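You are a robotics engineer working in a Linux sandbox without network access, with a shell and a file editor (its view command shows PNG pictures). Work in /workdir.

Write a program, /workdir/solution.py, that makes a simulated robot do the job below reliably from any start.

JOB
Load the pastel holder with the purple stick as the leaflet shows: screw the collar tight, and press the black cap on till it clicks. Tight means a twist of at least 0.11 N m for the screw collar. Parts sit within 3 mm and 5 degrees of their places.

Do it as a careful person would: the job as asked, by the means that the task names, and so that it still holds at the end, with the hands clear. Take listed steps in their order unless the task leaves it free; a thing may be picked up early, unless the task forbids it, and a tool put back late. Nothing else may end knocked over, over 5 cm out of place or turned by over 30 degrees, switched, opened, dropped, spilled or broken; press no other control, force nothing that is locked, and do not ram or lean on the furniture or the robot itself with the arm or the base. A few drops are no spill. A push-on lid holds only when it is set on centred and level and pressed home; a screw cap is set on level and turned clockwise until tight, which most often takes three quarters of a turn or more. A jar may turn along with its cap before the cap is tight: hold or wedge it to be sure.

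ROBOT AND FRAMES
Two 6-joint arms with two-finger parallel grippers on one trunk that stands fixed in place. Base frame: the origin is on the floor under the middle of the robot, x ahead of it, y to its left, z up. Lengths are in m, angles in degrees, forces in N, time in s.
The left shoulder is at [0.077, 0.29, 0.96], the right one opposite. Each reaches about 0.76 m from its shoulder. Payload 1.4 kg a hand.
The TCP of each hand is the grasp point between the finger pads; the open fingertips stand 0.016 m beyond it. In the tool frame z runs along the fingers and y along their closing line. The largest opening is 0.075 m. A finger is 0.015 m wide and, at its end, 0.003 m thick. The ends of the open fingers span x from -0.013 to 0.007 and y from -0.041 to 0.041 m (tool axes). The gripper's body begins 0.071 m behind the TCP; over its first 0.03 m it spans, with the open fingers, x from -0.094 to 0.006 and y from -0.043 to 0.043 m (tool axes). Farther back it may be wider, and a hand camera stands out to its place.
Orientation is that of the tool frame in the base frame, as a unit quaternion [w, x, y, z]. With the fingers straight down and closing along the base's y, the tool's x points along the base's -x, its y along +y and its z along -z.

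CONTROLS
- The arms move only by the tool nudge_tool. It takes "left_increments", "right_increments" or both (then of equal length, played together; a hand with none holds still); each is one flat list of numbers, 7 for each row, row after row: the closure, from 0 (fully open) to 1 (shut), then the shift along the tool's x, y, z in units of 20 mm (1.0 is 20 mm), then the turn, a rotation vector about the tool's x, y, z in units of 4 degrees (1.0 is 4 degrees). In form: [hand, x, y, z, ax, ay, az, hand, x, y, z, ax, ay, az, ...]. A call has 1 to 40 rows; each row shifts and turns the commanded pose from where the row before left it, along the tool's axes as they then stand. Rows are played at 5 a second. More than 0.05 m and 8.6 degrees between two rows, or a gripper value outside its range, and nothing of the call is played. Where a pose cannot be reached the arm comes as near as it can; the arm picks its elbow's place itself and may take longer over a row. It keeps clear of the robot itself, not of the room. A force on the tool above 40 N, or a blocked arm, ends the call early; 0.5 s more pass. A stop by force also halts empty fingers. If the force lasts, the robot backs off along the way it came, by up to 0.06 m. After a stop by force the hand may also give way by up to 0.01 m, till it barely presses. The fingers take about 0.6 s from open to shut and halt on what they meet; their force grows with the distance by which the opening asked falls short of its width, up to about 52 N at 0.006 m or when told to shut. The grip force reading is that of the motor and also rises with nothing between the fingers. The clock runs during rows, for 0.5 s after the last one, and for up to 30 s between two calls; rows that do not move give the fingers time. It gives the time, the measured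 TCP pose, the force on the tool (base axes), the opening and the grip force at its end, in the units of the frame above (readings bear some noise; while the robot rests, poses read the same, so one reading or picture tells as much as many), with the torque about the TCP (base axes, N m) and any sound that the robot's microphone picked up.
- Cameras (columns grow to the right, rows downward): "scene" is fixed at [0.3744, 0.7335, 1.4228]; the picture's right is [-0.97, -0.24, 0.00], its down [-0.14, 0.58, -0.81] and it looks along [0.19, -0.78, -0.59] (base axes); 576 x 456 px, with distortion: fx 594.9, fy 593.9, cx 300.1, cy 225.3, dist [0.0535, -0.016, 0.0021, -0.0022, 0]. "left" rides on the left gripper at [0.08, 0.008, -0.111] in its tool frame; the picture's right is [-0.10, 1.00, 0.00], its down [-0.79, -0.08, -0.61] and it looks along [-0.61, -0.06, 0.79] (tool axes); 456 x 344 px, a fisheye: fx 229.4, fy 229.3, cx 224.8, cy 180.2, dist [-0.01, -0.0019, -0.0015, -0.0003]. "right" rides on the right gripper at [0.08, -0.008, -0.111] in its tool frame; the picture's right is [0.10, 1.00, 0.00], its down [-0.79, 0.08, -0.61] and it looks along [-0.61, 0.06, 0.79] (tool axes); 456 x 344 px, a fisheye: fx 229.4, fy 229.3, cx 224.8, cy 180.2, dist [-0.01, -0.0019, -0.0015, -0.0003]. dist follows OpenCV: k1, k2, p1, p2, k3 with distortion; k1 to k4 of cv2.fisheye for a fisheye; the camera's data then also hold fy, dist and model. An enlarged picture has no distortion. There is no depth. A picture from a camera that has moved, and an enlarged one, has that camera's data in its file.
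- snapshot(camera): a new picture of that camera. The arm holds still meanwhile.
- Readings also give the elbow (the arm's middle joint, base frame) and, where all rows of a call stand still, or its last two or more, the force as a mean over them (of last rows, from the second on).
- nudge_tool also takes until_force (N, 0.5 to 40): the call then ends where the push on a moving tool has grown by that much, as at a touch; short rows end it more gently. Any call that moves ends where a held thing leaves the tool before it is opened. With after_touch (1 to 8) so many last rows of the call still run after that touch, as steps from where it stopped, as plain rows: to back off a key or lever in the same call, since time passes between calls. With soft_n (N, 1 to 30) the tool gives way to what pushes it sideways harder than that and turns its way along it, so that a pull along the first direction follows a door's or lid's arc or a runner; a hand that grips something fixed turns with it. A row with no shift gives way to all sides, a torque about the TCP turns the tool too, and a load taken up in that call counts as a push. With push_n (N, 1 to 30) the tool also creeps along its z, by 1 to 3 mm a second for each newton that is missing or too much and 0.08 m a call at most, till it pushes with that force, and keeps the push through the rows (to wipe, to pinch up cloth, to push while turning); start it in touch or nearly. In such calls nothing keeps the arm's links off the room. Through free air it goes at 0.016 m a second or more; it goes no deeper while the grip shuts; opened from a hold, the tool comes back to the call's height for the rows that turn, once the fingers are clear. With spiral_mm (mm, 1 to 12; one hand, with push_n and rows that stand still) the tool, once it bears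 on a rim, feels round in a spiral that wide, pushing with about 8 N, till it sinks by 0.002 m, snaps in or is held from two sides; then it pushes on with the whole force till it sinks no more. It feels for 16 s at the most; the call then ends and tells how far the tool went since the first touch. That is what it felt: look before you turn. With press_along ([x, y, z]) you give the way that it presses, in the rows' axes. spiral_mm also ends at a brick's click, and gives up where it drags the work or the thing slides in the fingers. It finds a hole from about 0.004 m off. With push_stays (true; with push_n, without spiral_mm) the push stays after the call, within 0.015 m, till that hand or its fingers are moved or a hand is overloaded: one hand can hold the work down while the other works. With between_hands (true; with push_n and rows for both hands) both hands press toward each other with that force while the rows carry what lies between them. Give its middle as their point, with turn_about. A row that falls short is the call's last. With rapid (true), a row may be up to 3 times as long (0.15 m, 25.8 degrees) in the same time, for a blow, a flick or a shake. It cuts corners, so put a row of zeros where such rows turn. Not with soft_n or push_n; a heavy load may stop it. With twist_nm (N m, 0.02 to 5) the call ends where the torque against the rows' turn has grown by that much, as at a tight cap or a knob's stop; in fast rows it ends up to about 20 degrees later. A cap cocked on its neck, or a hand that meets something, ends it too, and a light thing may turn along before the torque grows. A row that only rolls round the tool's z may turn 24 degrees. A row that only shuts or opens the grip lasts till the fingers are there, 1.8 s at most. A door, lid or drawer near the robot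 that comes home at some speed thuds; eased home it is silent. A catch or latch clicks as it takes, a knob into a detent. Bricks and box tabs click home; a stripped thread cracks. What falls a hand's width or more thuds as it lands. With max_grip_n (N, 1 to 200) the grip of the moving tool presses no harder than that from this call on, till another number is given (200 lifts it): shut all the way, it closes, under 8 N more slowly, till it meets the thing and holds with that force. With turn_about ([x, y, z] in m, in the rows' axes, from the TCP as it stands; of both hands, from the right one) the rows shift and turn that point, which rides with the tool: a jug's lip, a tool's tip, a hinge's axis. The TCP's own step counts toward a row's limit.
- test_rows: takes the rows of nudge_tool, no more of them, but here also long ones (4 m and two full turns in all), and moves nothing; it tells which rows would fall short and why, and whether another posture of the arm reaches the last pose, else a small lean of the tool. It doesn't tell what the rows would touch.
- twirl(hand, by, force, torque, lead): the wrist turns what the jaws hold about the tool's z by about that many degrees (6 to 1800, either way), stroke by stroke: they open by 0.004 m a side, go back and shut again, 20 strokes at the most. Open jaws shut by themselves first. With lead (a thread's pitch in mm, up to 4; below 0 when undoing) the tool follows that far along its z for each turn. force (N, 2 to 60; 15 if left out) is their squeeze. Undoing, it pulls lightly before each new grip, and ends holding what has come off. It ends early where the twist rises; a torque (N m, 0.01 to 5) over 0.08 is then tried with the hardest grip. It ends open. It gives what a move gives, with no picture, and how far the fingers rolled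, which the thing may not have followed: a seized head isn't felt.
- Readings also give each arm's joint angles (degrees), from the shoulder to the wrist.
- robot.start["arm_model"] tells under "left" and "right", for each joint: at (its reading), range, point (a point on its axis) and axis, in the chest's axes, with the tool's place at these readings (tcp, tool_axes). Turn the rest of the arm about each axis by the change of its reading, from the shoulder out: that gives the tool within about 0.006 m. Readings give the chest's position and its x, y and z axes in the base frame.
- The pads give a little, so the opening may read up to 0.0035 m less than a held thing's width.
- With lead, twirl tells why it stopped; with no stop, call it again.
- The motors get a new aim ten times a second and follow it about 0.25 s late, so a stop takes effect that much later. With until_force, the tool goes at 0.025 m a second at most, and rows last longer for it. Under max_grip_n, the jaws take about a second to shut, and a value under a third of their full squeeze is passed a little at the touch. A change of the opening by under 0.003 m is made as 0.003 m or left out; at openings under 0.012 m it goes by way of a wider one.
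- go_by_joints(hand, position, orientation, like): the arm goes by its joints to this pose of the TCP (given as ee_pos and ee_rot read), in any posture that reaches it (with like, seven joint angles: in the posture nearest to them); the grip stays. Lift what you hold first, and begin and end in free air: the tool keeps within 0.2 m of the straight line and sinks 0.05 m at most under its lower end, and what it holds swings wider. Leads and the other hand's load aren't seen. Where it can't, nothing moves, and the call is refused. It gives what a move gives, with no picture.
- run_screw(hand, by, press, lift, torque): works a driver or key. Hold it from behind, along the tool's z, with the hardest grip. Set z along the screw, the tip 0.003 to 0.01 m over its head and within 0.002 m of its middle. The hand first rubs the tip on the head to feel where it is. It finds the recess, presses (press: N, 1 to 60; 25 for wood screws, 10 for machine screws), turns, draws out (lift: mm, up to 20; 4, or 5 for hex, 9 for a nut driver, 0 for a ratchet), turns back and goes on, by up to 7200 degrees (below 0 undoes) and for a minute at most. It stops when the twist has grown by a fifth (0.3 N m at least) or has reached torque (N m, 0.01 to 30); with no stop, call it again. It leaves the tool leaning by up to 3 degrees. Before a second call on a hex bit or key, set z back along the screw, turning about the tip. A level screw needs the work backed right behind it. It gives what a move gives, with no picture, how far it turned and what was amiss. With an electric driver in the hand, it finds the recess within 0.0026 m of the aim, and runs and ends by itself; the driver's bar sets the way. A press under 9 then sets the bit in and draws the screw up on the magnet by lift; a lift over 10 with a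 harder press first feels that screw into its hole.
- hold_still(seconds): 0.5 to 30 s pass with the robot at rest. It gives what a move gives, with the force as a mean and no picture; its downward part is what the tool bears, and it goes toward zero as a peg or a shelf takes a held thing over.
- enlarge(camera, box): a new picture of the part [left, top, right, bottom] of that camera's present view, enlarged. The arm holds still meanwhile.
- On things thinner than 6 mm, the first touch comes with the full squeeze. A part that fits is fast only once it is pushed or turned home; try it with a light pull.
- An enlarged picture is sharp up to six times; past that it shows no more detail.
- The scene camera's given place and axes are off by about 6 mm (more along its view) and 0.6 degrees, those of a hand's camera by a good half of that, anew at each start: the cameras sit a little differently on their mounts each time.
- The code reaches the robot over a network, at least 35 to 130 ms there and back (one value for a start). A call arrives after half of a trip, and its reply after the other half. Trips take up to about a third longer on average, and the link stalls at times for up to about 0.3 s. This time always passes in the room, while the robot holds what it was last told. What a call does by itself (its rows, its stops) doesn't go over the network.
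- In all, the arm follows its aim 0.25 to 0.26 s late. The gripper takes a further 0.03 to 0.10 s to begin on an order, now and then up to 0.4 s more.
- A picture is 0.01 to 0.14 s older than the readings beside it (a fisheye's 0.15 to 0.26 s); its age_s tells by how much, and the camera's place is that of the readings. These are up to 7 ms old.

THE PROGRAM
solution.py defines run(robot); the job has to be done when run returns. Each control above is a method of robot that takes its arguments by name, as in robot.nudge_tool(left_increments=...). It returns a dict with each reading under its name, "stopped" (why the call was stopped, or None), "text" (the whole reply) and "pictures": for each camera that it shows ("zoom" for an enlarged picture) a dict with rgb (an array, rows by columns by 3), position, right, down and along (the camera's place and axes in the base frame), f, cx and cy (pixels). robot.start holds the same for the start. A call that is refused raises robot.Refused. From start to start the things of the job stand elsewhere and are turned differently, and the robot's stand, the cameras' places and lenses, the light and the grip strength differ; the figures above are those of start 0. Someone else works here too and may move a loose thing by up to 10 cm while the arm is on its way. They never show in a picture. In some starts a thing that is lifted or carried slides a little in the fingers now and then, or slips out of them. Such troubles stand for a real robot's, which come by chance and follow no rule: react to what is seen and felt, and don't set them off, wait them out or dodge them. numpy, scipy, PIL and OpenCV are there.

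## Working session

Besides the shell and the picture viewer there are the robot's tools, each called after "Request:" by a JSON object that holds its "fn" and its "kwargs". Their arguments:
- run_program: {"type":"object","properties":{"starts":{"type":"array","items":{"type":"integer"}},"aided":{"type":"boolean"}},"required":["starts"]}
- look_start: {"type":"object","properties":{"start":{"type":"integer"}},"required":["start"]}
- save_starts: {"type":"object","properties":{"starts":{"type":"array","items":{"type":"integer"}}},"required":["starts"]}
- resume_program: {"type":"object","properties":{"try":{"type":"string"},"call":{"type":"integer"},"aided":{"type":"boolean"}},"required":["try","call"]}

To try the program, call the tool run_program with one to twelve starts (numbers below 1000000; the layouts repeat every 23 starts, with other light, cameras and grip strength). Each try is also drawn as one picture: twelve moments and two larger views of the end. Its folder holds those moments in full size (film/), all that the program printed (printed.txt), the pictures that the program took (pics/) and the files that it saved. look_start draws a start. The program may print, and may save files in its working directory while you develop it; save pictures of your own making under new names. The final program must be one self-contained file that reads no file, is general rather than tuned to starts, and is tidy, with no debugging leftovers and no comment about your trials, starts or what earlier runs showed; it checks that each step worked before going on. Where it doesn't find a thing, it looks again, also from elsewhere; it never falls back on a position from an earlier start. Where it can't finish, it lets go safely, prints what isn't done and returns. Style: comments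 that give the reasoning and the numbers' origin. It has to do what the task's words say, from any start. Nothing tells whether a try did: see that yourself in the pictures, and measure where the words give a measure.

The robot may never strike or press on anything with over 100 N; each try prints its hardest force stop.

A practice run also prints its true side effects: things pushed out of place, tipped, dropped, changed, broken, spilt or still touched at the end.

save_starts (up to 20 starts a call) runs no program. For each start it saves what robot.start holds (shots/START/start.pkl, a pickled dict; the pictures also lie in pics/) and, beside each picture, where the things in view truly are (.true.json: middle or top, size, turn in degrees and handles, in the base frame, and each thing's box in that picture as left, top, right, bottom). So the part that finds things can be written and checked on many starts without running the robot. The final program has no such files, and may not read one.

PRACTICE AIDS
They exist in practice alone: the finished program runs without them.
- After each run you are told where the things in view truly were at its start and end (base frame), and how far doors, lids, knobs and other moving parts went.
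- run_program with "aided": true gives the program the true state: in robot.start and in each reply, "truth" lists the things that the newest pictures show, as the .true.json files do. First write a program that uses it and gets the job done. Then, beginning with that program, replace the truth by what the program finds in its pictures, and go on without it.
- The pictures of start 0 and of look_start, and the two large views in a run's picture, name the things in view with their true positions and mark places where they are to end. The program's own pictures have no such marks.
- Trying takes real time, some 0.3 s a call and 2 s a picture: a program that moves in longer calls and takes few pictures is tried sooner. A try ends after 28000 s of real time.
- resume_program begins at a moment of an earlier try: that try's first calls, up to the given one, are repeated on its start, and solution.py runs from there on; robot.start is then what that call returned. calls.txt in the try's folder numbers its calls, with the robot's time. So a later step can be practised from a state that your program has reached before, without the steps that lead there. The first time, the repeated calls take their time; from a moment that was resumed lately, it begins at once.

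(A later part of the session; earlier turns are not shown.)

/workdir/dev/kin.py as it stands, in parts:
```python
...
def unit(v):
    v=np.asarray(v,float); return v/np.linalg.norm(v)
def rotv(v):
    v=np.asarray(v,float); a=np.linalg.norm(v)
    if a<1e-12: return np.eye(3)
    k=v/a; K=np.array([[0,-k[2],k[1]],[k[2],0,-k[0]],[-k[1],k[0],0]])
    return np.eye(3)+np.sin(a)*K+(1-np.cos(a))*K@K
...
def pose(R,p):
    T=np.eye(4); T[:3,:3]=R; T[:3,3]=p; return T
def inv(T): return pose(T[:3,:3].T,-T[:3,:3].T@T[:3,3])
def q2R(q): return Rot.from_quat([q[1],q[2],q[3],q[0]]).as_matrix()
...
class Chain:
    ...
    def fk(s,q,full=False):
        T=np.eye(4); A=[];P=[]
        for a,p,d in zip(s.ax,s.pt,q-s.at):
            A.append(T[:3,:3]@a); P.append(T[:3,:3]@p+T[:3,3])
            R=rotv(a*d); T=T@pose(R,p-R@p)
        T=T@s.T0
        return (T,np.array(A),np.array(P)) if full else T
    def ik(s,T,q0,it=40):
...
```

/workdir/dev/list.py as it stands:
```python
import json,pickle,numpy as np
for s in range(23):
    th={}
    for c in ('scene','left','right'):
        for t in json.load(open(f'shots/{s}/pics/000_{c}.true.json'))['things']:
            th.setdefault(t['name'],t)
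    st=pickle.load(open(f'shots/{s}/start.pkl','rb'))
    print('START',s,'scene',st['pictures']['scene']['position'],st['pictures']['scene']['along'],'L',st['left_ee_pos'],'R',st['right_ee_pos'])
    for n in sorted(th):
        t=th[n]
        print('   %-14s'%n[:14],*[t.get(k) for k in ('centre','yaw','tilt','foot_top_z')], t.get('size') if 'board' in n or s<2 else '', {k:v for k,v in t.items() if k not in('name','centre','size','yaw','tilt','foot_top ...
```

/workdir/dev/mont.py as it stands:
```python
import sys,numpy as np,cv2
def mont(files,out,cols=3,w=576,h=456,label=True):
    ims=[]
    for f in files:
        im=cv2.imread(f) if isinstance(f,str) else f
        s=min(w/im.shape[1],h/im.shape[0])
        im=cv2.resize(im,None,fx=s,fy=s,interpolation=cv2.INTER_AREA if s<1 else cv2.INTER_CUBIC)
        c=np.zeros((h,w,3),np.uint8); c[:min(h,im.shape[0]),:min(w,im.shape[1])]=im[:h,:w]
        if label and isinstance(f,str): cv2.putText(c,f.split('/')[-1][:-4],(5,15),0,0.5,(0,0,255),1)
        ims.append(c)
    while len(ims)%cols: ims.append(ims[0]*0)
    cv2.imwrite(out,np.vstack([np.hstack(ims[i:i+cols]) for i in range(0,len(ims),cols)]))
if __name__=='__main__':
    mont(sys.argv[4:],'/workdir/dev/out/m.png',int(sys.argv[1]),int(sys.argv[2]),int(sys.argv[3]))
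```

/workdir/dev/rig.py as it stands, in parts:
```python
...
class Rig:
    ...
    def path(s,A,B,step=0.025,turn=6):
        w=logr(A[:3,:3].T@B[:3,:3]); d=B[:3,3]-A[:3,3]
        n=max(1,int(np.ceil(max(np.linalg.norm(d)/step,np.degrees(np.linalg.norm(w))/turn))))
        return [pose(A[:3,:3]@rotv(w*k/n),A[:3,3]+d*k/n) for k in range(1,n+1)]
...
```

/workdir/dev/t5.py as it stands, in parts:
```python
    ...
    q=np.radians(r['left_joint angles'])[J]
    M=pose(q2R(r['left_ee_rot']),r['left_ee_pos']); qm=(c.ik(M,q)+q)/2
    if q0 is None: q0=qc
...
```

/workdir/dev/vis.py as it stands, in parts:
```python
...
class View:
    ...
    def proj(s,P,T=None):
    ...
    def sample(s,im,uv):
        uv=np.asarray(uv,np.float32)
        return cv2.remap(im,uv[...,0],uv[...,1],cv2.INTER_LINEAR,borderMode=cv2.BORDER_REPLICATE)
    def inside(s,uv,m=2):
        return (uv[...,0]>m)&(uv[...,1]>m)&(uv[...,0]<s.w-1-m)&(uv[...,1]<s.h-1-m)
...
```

View /workdir/dev/out/m.png

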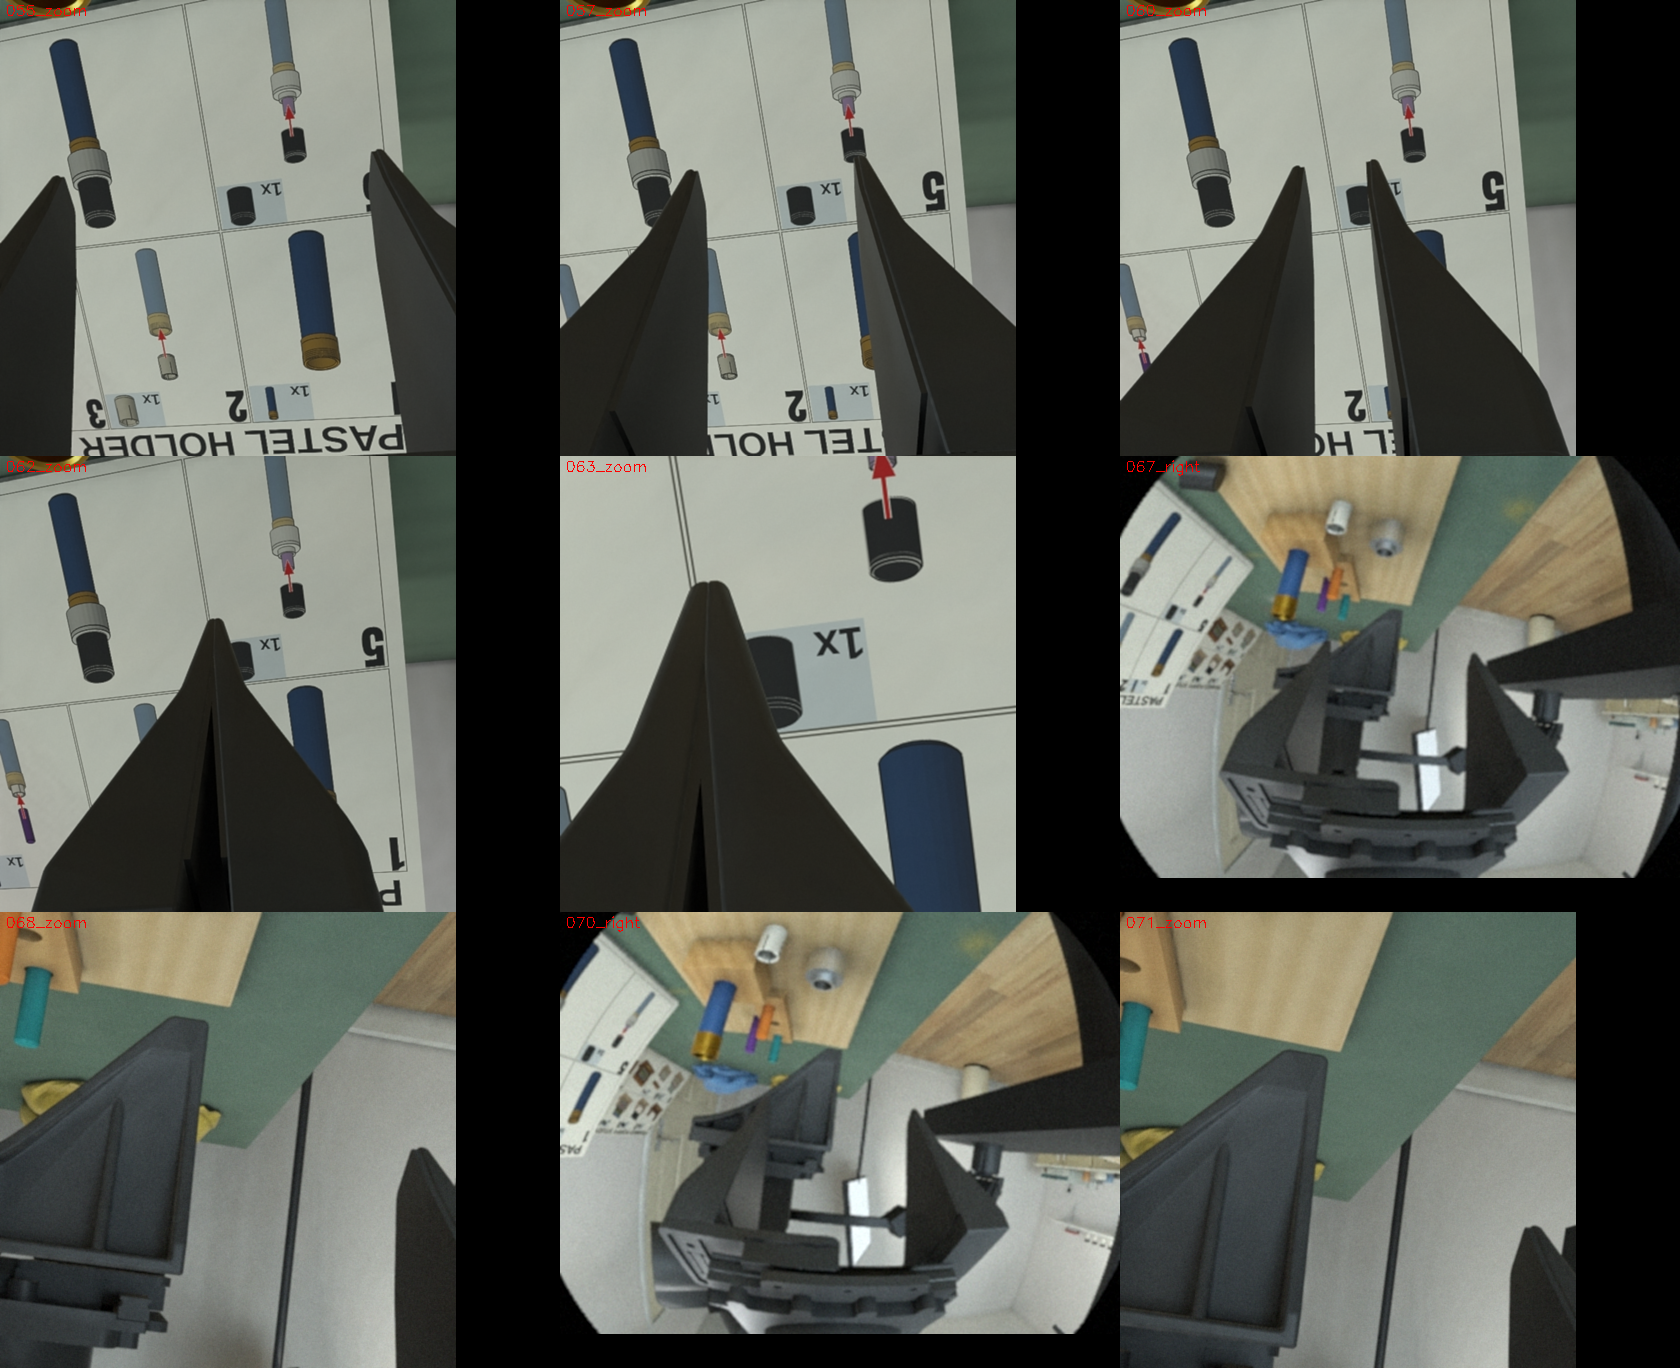

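```bash
cd /workdir
cat > dev/t6.py <<'E'
import pickle,sys; sys.path.insert(0,'/workdir/dev')
from kin import *
np.set_printoptions(precision=2,suppress=True,linewidth=200)
# regress force reading on joint lag
rows=[];Y=[];Mo=[]
for d in ('006_start3','006_start21'):
  L=pickle.load(open(f'/workdir/runs/{d}/log.pkl','rb'))
  for h in('left','right'):
    c=Chain(L['start'],h)
    for p in L['pics']:
        if p['cam']!=h or p['tag']=='grip': continue
        r=p['read']; q=np.radians(r[h+'_joint angles'])[J]
        M=pose(q2R(r[h+'_ee_rot']),r[h+'_ee_pos']); lag=c.ik(M,q)-c.ik(p['cmd'][h],q)
        F,A,P=c.fk(q,True); Jv=np.cross(A,F[:3,3]-P).T; Jf=np.vstack([Jv,A.T])
        rows.append((Jv,Jf,lag)); Y.append(r[h+'_mean force']); Mo.append(r[h+'_ft_torque'])
Y=np.array(Y)
for name,fn in(('pinv3',lambda Jv,Jf:np.linalg.pinv(Jv.T)),('inv6',lambda Jv,Jf:np.linalg.inv(Jf.T)[:3])):
    A=np.vstack([fn(Jv,Jf)*lag for Jv,Jf,lag in rows]); k=np.linalg.lstsq(A,Y.ravel(),rcond=None)[0]
    print(name,k,np.std(A@k-Y.ravel()),np.std(Y))
    A=np.vstack([fn(Jv,Jf)*np.sign(lag) for Jv,Jf,lag in rows]); k=np.linalg.lstsq(A,Y.ravel(),rcond=None)[0]
    print(name,'sign',k,np.std(A@k-Y.ravel()))
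print(np.std(Mo,0))
E
python3 dev/t6.py
```

```text
pinv3 [ 31.64  16.6  119.06  11.13 -33.94 -72.61] 1.156577054735687 2.5967137939668627
pinv3 sign [ 0.16  0.23  1.82 -0.14 -0.08  0.33] 1.1305939046238727
inv6 [24.92 27.28  7.68 -0.14  3.58  0.83] 0.7147393886066395 2.5967137939668627
inv6 sign [ 0.11  0.57  0.2   0.04  0.07 -0.01] 0.6257700433551693
[0.03 0.03 0.04]
```

```bash
cd /workdir; cat > dev/t7.py <<'E'
import pickle,sys; sys.path.insert(0,'/workdir/dev')
from vis import *
from scipy.optimize import least_squares
from mont import mont
np.set_printoptions(precision=2,suppress=True,linewidth=200)
L=pickle.load(open('/workdir/runs/007_start22/log.pkl','rb'))
def se3(x): return pose(rotv(x[3:]),x[:3])
V=[]
for p in L['pics']:
    if p['tag']=='fing':
        v=View(p); r=p['read']; M=pose(q2R(r['left_ee_rot']),r['left_ee_pos']); v.T0=inv(M)@v.T0; v.T=v.T0.copy(); v.w=r['left_opening']/2; V.append(v); print(v.w,v.f,v.c)
# shape: outer edge thickness at z=.015,-.007,-.04 ; sloped edge x at z=.016,-.03
def edges(s,w,inner):
    P=[];Tn=[];N=[]
    for sg in(1,-1):
        segs=[((.007,w+s[0],.0145),(.007,w+s[1],-.006),1,10),((.007,w+s[2],-.010),(.007,w+s[3],-.035),1,10),((.007,w+.0004,s[6]),(.007,w+.0012,s[6]),0,3)]
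        if inner: segs+=[((.005,w,.016),(-.002,w,.016),-1,4),((s[4],w,.012),(s[5],w,-.02),-1,10)]
        for a,b,o,n in segs:
            a=np.array(a)*[1,sg,1];b=np.array(b)*[1,sg,1]
            P.append(a+np.linspace(0,1,n)[:,None]*(b-a)); Tn.append(np.tile(unit(b-a),(n,1))); N.append(np.tile([0,o*sg,1.*(o==0)],(n,1)))
    return np.vstack(P),np.vstack(Tn),np.vstack(N)
x=np.r_[np.zeros(6),[.002,.007,.009,.024,-.007,-.031,.016]]
for rg in(25,12,6,3,3):
    obs=[]
    for v in V:
        T=v.T0@se3(x[:6]); P,Tn,N=edges(x[6:],v.w,v.w>0.015); uv=v.proj(P,T); t=v.proj(P+1e-4*Tn,T)-uv; t/=np.linalg.norm(t,axis=1)[:,None]
        n=np.stack([t[:,1],-t[:,0]],1); n*=np.sign(((v.proj(P+1e-3*N,T)-uv)*n).sum(1))[:,None]
        k=v.f[0]/600
        o=np.arange(-rg*k,rg*k+.01,.5); Lm=v.sample(cv2.GaussianBlur(v.img.sum(-1),(0,0),.8),uv[:,None]+o[None,:,None]*n[:,None])
        g=Lm[:,2:]-Lm[:,:-2]; i=g.argmax(1); ok=(g.max(1)>40)&v.inside(uv)
        obs.append((uv+o[1:-1][i][:,None]*n,n,ok))
    def f(x):
        return np.concatenate([((v.proj(edges(x[6:],v.w,v.w>0.015)[0],v.T0@se3(x[:6]))-E)*n).sum(1)*ok for v,(E,n,ok) in zip(V,obs)]+[x[:6]/([.004]*3+[.003]*3)*.5,(x[12:]-.016)/1e-4])
    r=least_squares(f,x,loss='cauchy',f_scale=rg/4,x_scale=1e-3); x=r.x
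    print(x[:3]*1e3,np.degrees(x[3:6]),x[6:]*1e3,np.median(np.abs(r.fun)))
ims=[]
for v in V:
    im=v.rgb[...,::-1].copy()
    for u in v.proj(edges(x[6:],v.w,v.w>0.015)[0],v.T0@se3(x[:6])): cv2.circle(im,tuple(int(a) for a in u+.5),1,(0,0,255),-1)
    ims.append(im)
for p in L['pics']:
    if p['tag']=='side' and 'model' not in p:
        v=View(p); r=p['read']; M=pose(q2R(r['left_ee_rot']),r['left_ee_pos'])
        # rectify the side picture onto the near finger's pad plane, 5 px/mm
        X,Z=np.meshgrid(np.arange(-100,30,.25),np.arange(-85,35,.25)); P=np.stack([X*1e-3,0*X-r['left_opening']/2-0.003,Z*1e-3],-1)@M[:3,:3].T+M[:3,3]
        im=v.sample(v.rgb[...,::-1].copy(),v.proj(P))
        im[::40]=(im[::40]*.5+(0,0,120)).astype(np.uint8); im[:,::40]=(im[:,::40]*.5+(0,0,120)).astype(np.uint8)
ims.append(im)
mont(ims,'/workdir/dev/out/m.png',3,520,480)
E
python3 dev/t7.py
```

```text
0.0375 [565.4 565.4] [227.3 236.9]
0.019 [565.4 565.4] [227.3 236.9]
0.0075 [565.4 565.4] [227.3 236.9]
0.0 [565.4 565.4] [227.3 236.9]
0.0 [1338.4 1338.4] [178.  302.3]
[0. 0. 0.] [0. 0. 0.] [  2.   7.   9.  24.  -7. -31.  16.] 0.0
[0. 0. 0.] [0. 0. 0.] [  2.   7.   9.  24.  -7. -31.  16.] 0.0
[0. 0. 0.] [0. 0. 0.] [  2.   7.   9.  24.  -7. -31.  16.] 0.0
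[0. 0. 0.] [0. 0. 0.] [  2.   7.   9.  24.  -7. -31.  16.] 0.0
[0. 0. 0.] [0. 0. 0.] [  2.   7.   9.  24.  -7. -31.  16.] 0.0
```

View /workdir/dev/out/m.png

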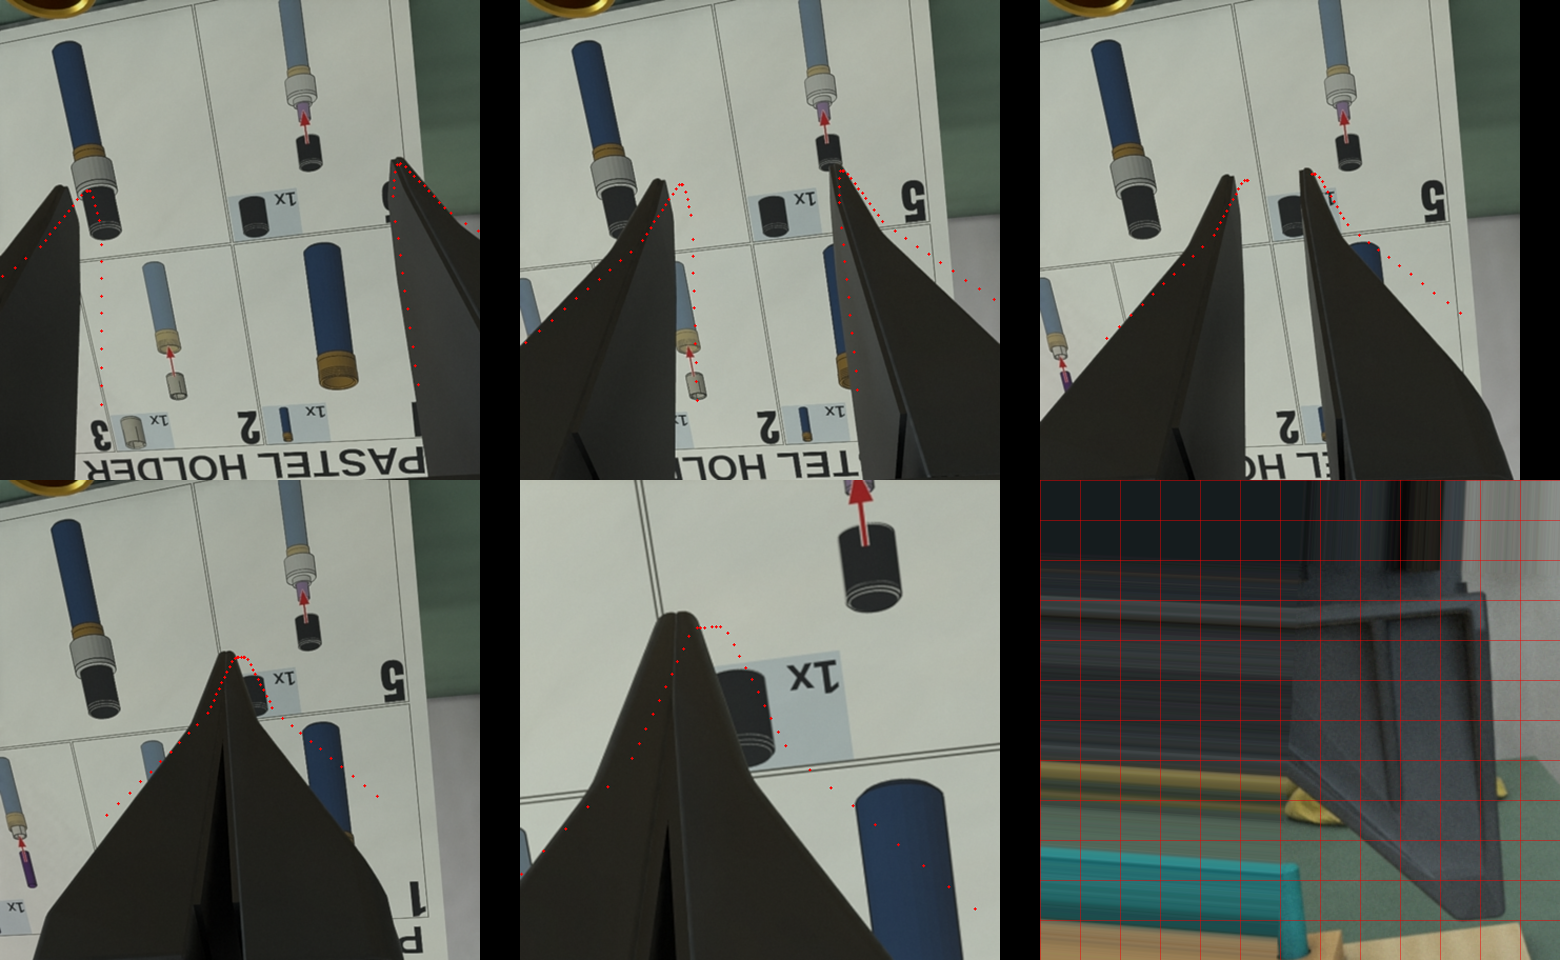

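```bash
cd /workdir; sed -i 's/v\.w=/v.hw=/; s/v\.w,/v.hw,/g; s/v\.w>/v.hw>/g' dev/t7.py; sed -i 's/\[.002,.007,.009,.024,-.007,-.031,.016\]/[.002,.007,.008,.018,-.009,-.045,.016]/; s/for rg in(25,12,6,3,3)/for rg in(35,25,12,6,3,3)/' dev/t7.py; python3 dev/t7.py
```

```text
0.0375 [565.4 565.4] [227.3 236.9]
0.019 [565.4 565.4] [227.3 236.9]
0.0075 [565.4 565.4] [227.3 236.9]
0.0 [565.4 565.4] [227.3 236.9]
0.0 [1338.4 1338.4] [178.  302.3]
[ 1.64 12.65 11.41] [ 5.59  0.71 -0.84] [  2.46   5.85   5.2   14.11 -13.98 -38.92  15.79] 1.749612906345728
[ 1.56 12.15 11.26] [ 4.97  0.76 -0.79] [  2.01   5.22   4.87  13.42 -13.72 -37.43  15.8 ] 1.4287446177507022
[ 1.84 12.03 11.83] [ 4.97  0.65 -0.64] [  2.05   4.97   4.75  13.47 -12.5  -37.47  15.73] 0.9264593456438597
[ 1.78 11.08 10.88] [ 4.1   0.67 -0.64] [  1.64   4.7    4.14  13.28 -11.19 -36.73  13.54] 0.5731406318174983
[ 1.7  10.65 11.08] [ 4.02  0.69 -0.71] [  1.6    4.8    4.28  13.46 -11.11 -37.4   13.99] 0.451625023516834
[ 1.8  10.88 11.05] [ 4.11  0.64 -0.68] [  1.61   4.78   4.24  13.42 -11.39 -37.01  14.01] 0.4051491731125411
```

View /workdir/dev/out/m.png

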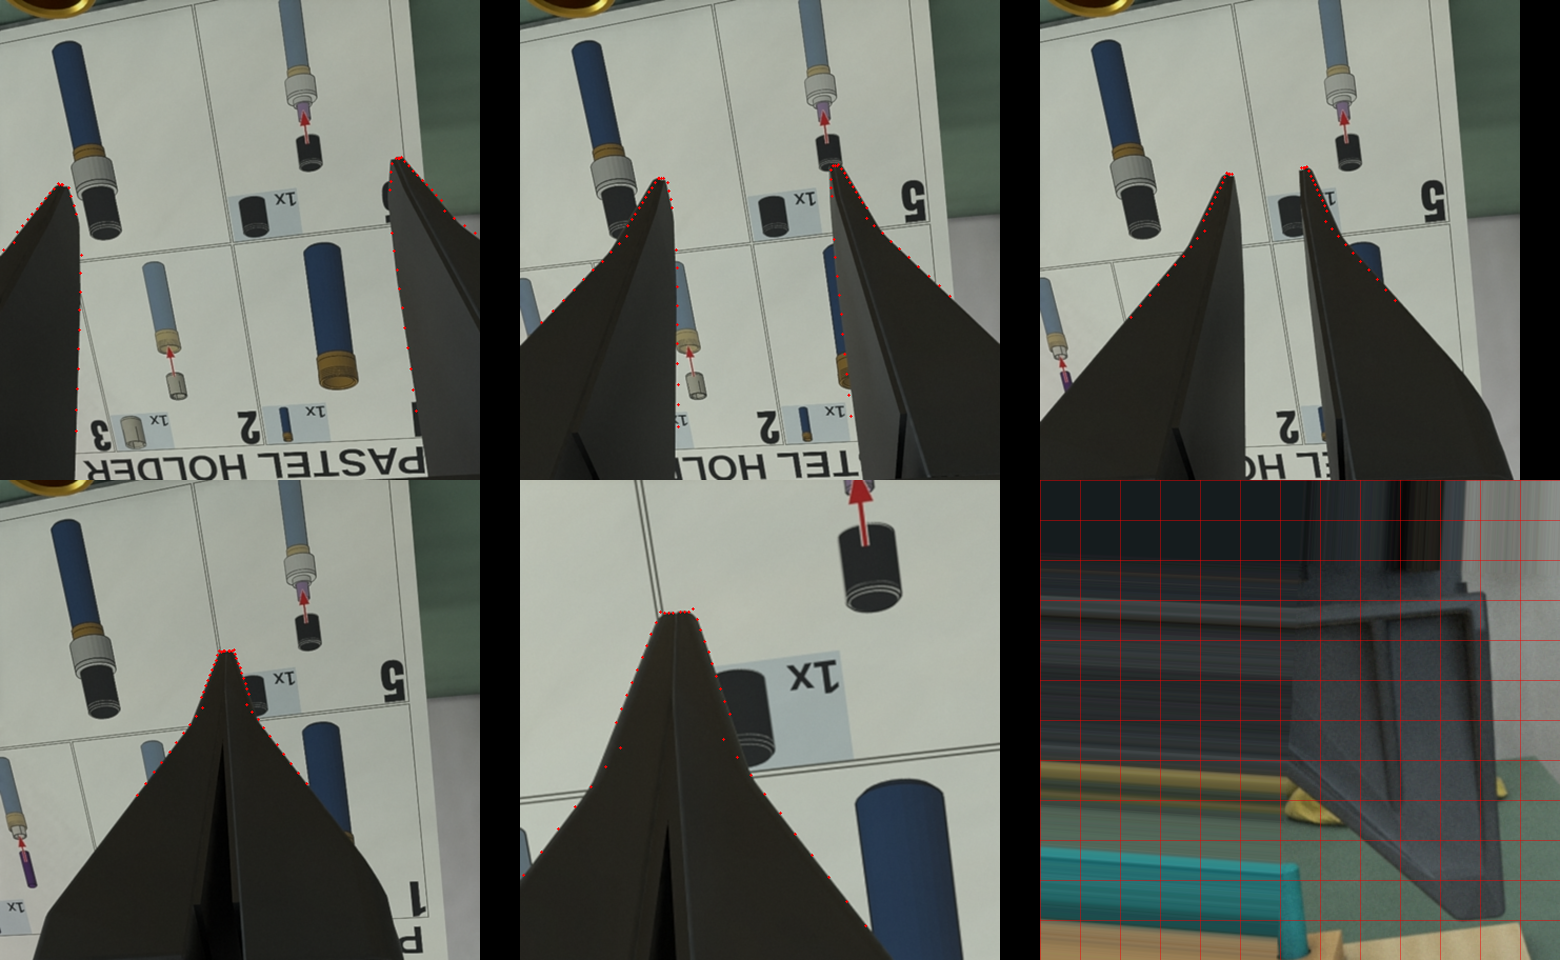

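```bash
cd /workdir; cat > dev/t7.py <<'E'
import pickle,sys; sys.path.insert(0,'/workdir/dev')
from vis import *
from mont import mont
np.set_printoptions(precision=2,suppress=True,linewidth=200)
def se3(x): return pose(rotv(x[3:]),x[:3])
G=[]
def mk(p,r,h):
    v=View(p); M=pose(q2R(r[h+'_ee_rot']),r[h+'_ee_pos']); v.T0=inv(M)@v.T0; v.hw=r[h+'_opening']/2; v.L=cv2.GaussianBlur(np.log(v.img.sum(-1)+60),(0,0),.6); return v
L=pickle.load(open('/workdir/runs/007_start22/log.pkl','rb'))
G.append([mk(p,p['read'],'left') for p in L['pics'] if p['tag']=='fing'])
for s in range(23):
    st=pickle.load(open(f'/workdir/shots/{s}/start.pkl','rb'))
    for h in('left','right'): G.append([mk(st['pictures'][h],st,h)])
def edges(s,w,inner):
    P=[];Tn=[];N=[]
    for sg in(1,-1):
        X=s[7]
        segs=[((X,w+s[0],.012),(X,w+s[1],-.008),1,10),((X,w+s[2],-.014),(X,w+s[3],-.04),1,10),((X,w+.0003,s[6]),(X,w+.0013,s[6]),0,3)]
        if inner: segs+=[((.003,w,s[8]),(-.002,w,s[8]),-1,3),((s[4],w,.011),(s[5],w,-.02),-1,10)]
        for a,b,o,n in segs:
            a=np.array(a)*[1,sg,1];b=np.array(b)*[1,sg,1]
            P.append(a+np.linspace(0,1,n)[:,None]*(b-a)); Tn.append(np.tile(unit(b-a),(n,1))); N.append(np.tile([0,o*sg,1.*(o==0)],(n,1)))
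    return np.vstack(P),np.vstack(Tn),np.vstack(N)
S=np.array([.002,.0052,.0062,.0145,-.011,-.04,.015,.007,.016]); S0=S.copy(); Ssd=np.array([.01]*7+[1e-4,1e-4])
X=np.zeros((len(G),6)); sd=np.array([.003,.003,.007]+[.005]*3)
for rg in(35,25,18,12,8,6,3,3,3):
    n6=6*len(G); H=np.zeros((n6+9,n6+9)); b=np.zeros(n6+9); allr=[]
    for k,g in enumerate(G):
      for v in g:
        T=v.T0@se3(X[k]); P,Tn,N=edges(S,v.hw,v.hw>0.015); uv=v.proj(P,T); t=v.proj(P+1e-4*Tn,T)-uv; t/=np.linalg.norm(t,axis=1)[:,None]
        n=np.stack([t[:,1],-t[:,0]],1); n*=np.sign(((v.proj(P+1e-3*N,T)-uv)*n).sum(1))[:,None]
        kk=v.f[0]/600; R=max(rg*kk,2)
        o=np.arange(-R,R+.01,.2); Lm=v.sample(v.L,uv[:,None]+o[None,:,None]*n[:,None]); Lm=np.exp(Lm)
        gg=(Lm[:,6:]-Lm[:,:-6])*(Lm[:,:-6]<330); i=gg.argmax(1); ok=(gg.max(1)>25)&v.inside(uv)
        E=uv+o[3:-3][i][:,None]*n
        f=lambda x,s:((v.proj(edges(s,v.hw,v.hw>0.015)[0],v.T0@se3(x))-E)*n).sum(1)
        r=f(X[k],S); Jm=np.stack([(f(X[k]+1e-5*e,S)-r)/1e-5 for e in np.eye(6)]+[(f(X[k],S+1e-5*e)-r)/1e-5 for e in np.eye(9)],1)
        w=ok/(1+(r/(R/3))**2)/.5**2; idx=np.r_[6*k:6*k+6,n6:n6+9]
        H[np.ix_(idx,idx)]+=Jm.T@(Jm*w[:,None]); b[idx]+=Jm.T@(w*r); allr+=list(np.abs(r[ok]))
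    pr=np.r_[np.tile(sd**-2,len(G)),(Ssd if rg<20 else Ssd*0+1e-4)**-2]; H+=np.diag(pr); b+=pr*np.r_[X.ravel(),S-S0]
    d=-np.linalg.solve(H,b); X+=d[:n6].reshape(-1,6); S+=d[n6:]
print(S*1e3,np.median(allr)); print(X[0,:3]*1e3,np.degrees(X[0,3:]),'same cam from start pic',X[45,:3]*1e3,np.degrees(X[45,3:]))
print('mean',X[1:,:3].mean(0)*1e3,np.degrees(X[1:,3:].mean(0)),'sd',X[1:,:3].std(0)*1e3,np.degrees(X[1:,3:].std(0)))
print('start3',X[7:9,:3].ravel()*1e3,'start21',X[43:45,:3].ravel()*1e3)
print((X[1:,2]*1e3).round(0))
E
python3 dev/t7.py
```

```text
[  1.89   5.41   6.74  17.66 -11.45 -33.23  13.23   7.02  15.99] 0.19999999999999807
[ 2.13  1.82 10.8 ] [ 0.16  0.47 -0.65] same cam from start pic [2.87 2.17 8.84] [ 0.17  0.23 -0.26]
mean [0.07 0.23 1.38] [ 0.08  0.13 -0.01] sd [2.38 2.32 4.73] [0.18 0.14 0.23]
start3 [ 0.22 -1.93 -1.75 -0.13 -0.6  -0.69] start21 [-0.19  1.09 13.7   3.66 -0.05  8.64]
[-6. -3.  1.  7. -1.  4. -2. -1. -1. -5. -5. 10. -3. -4.  2.  4. 10.  7. -1.  6.  3. -3. -2. -3.  6.  4.  3.  3.  2. -0. -7.  5. -0.  1.  2.  5.  5. -1. -1. -6. -2. -3. 14.  9.  9.  2.]
```

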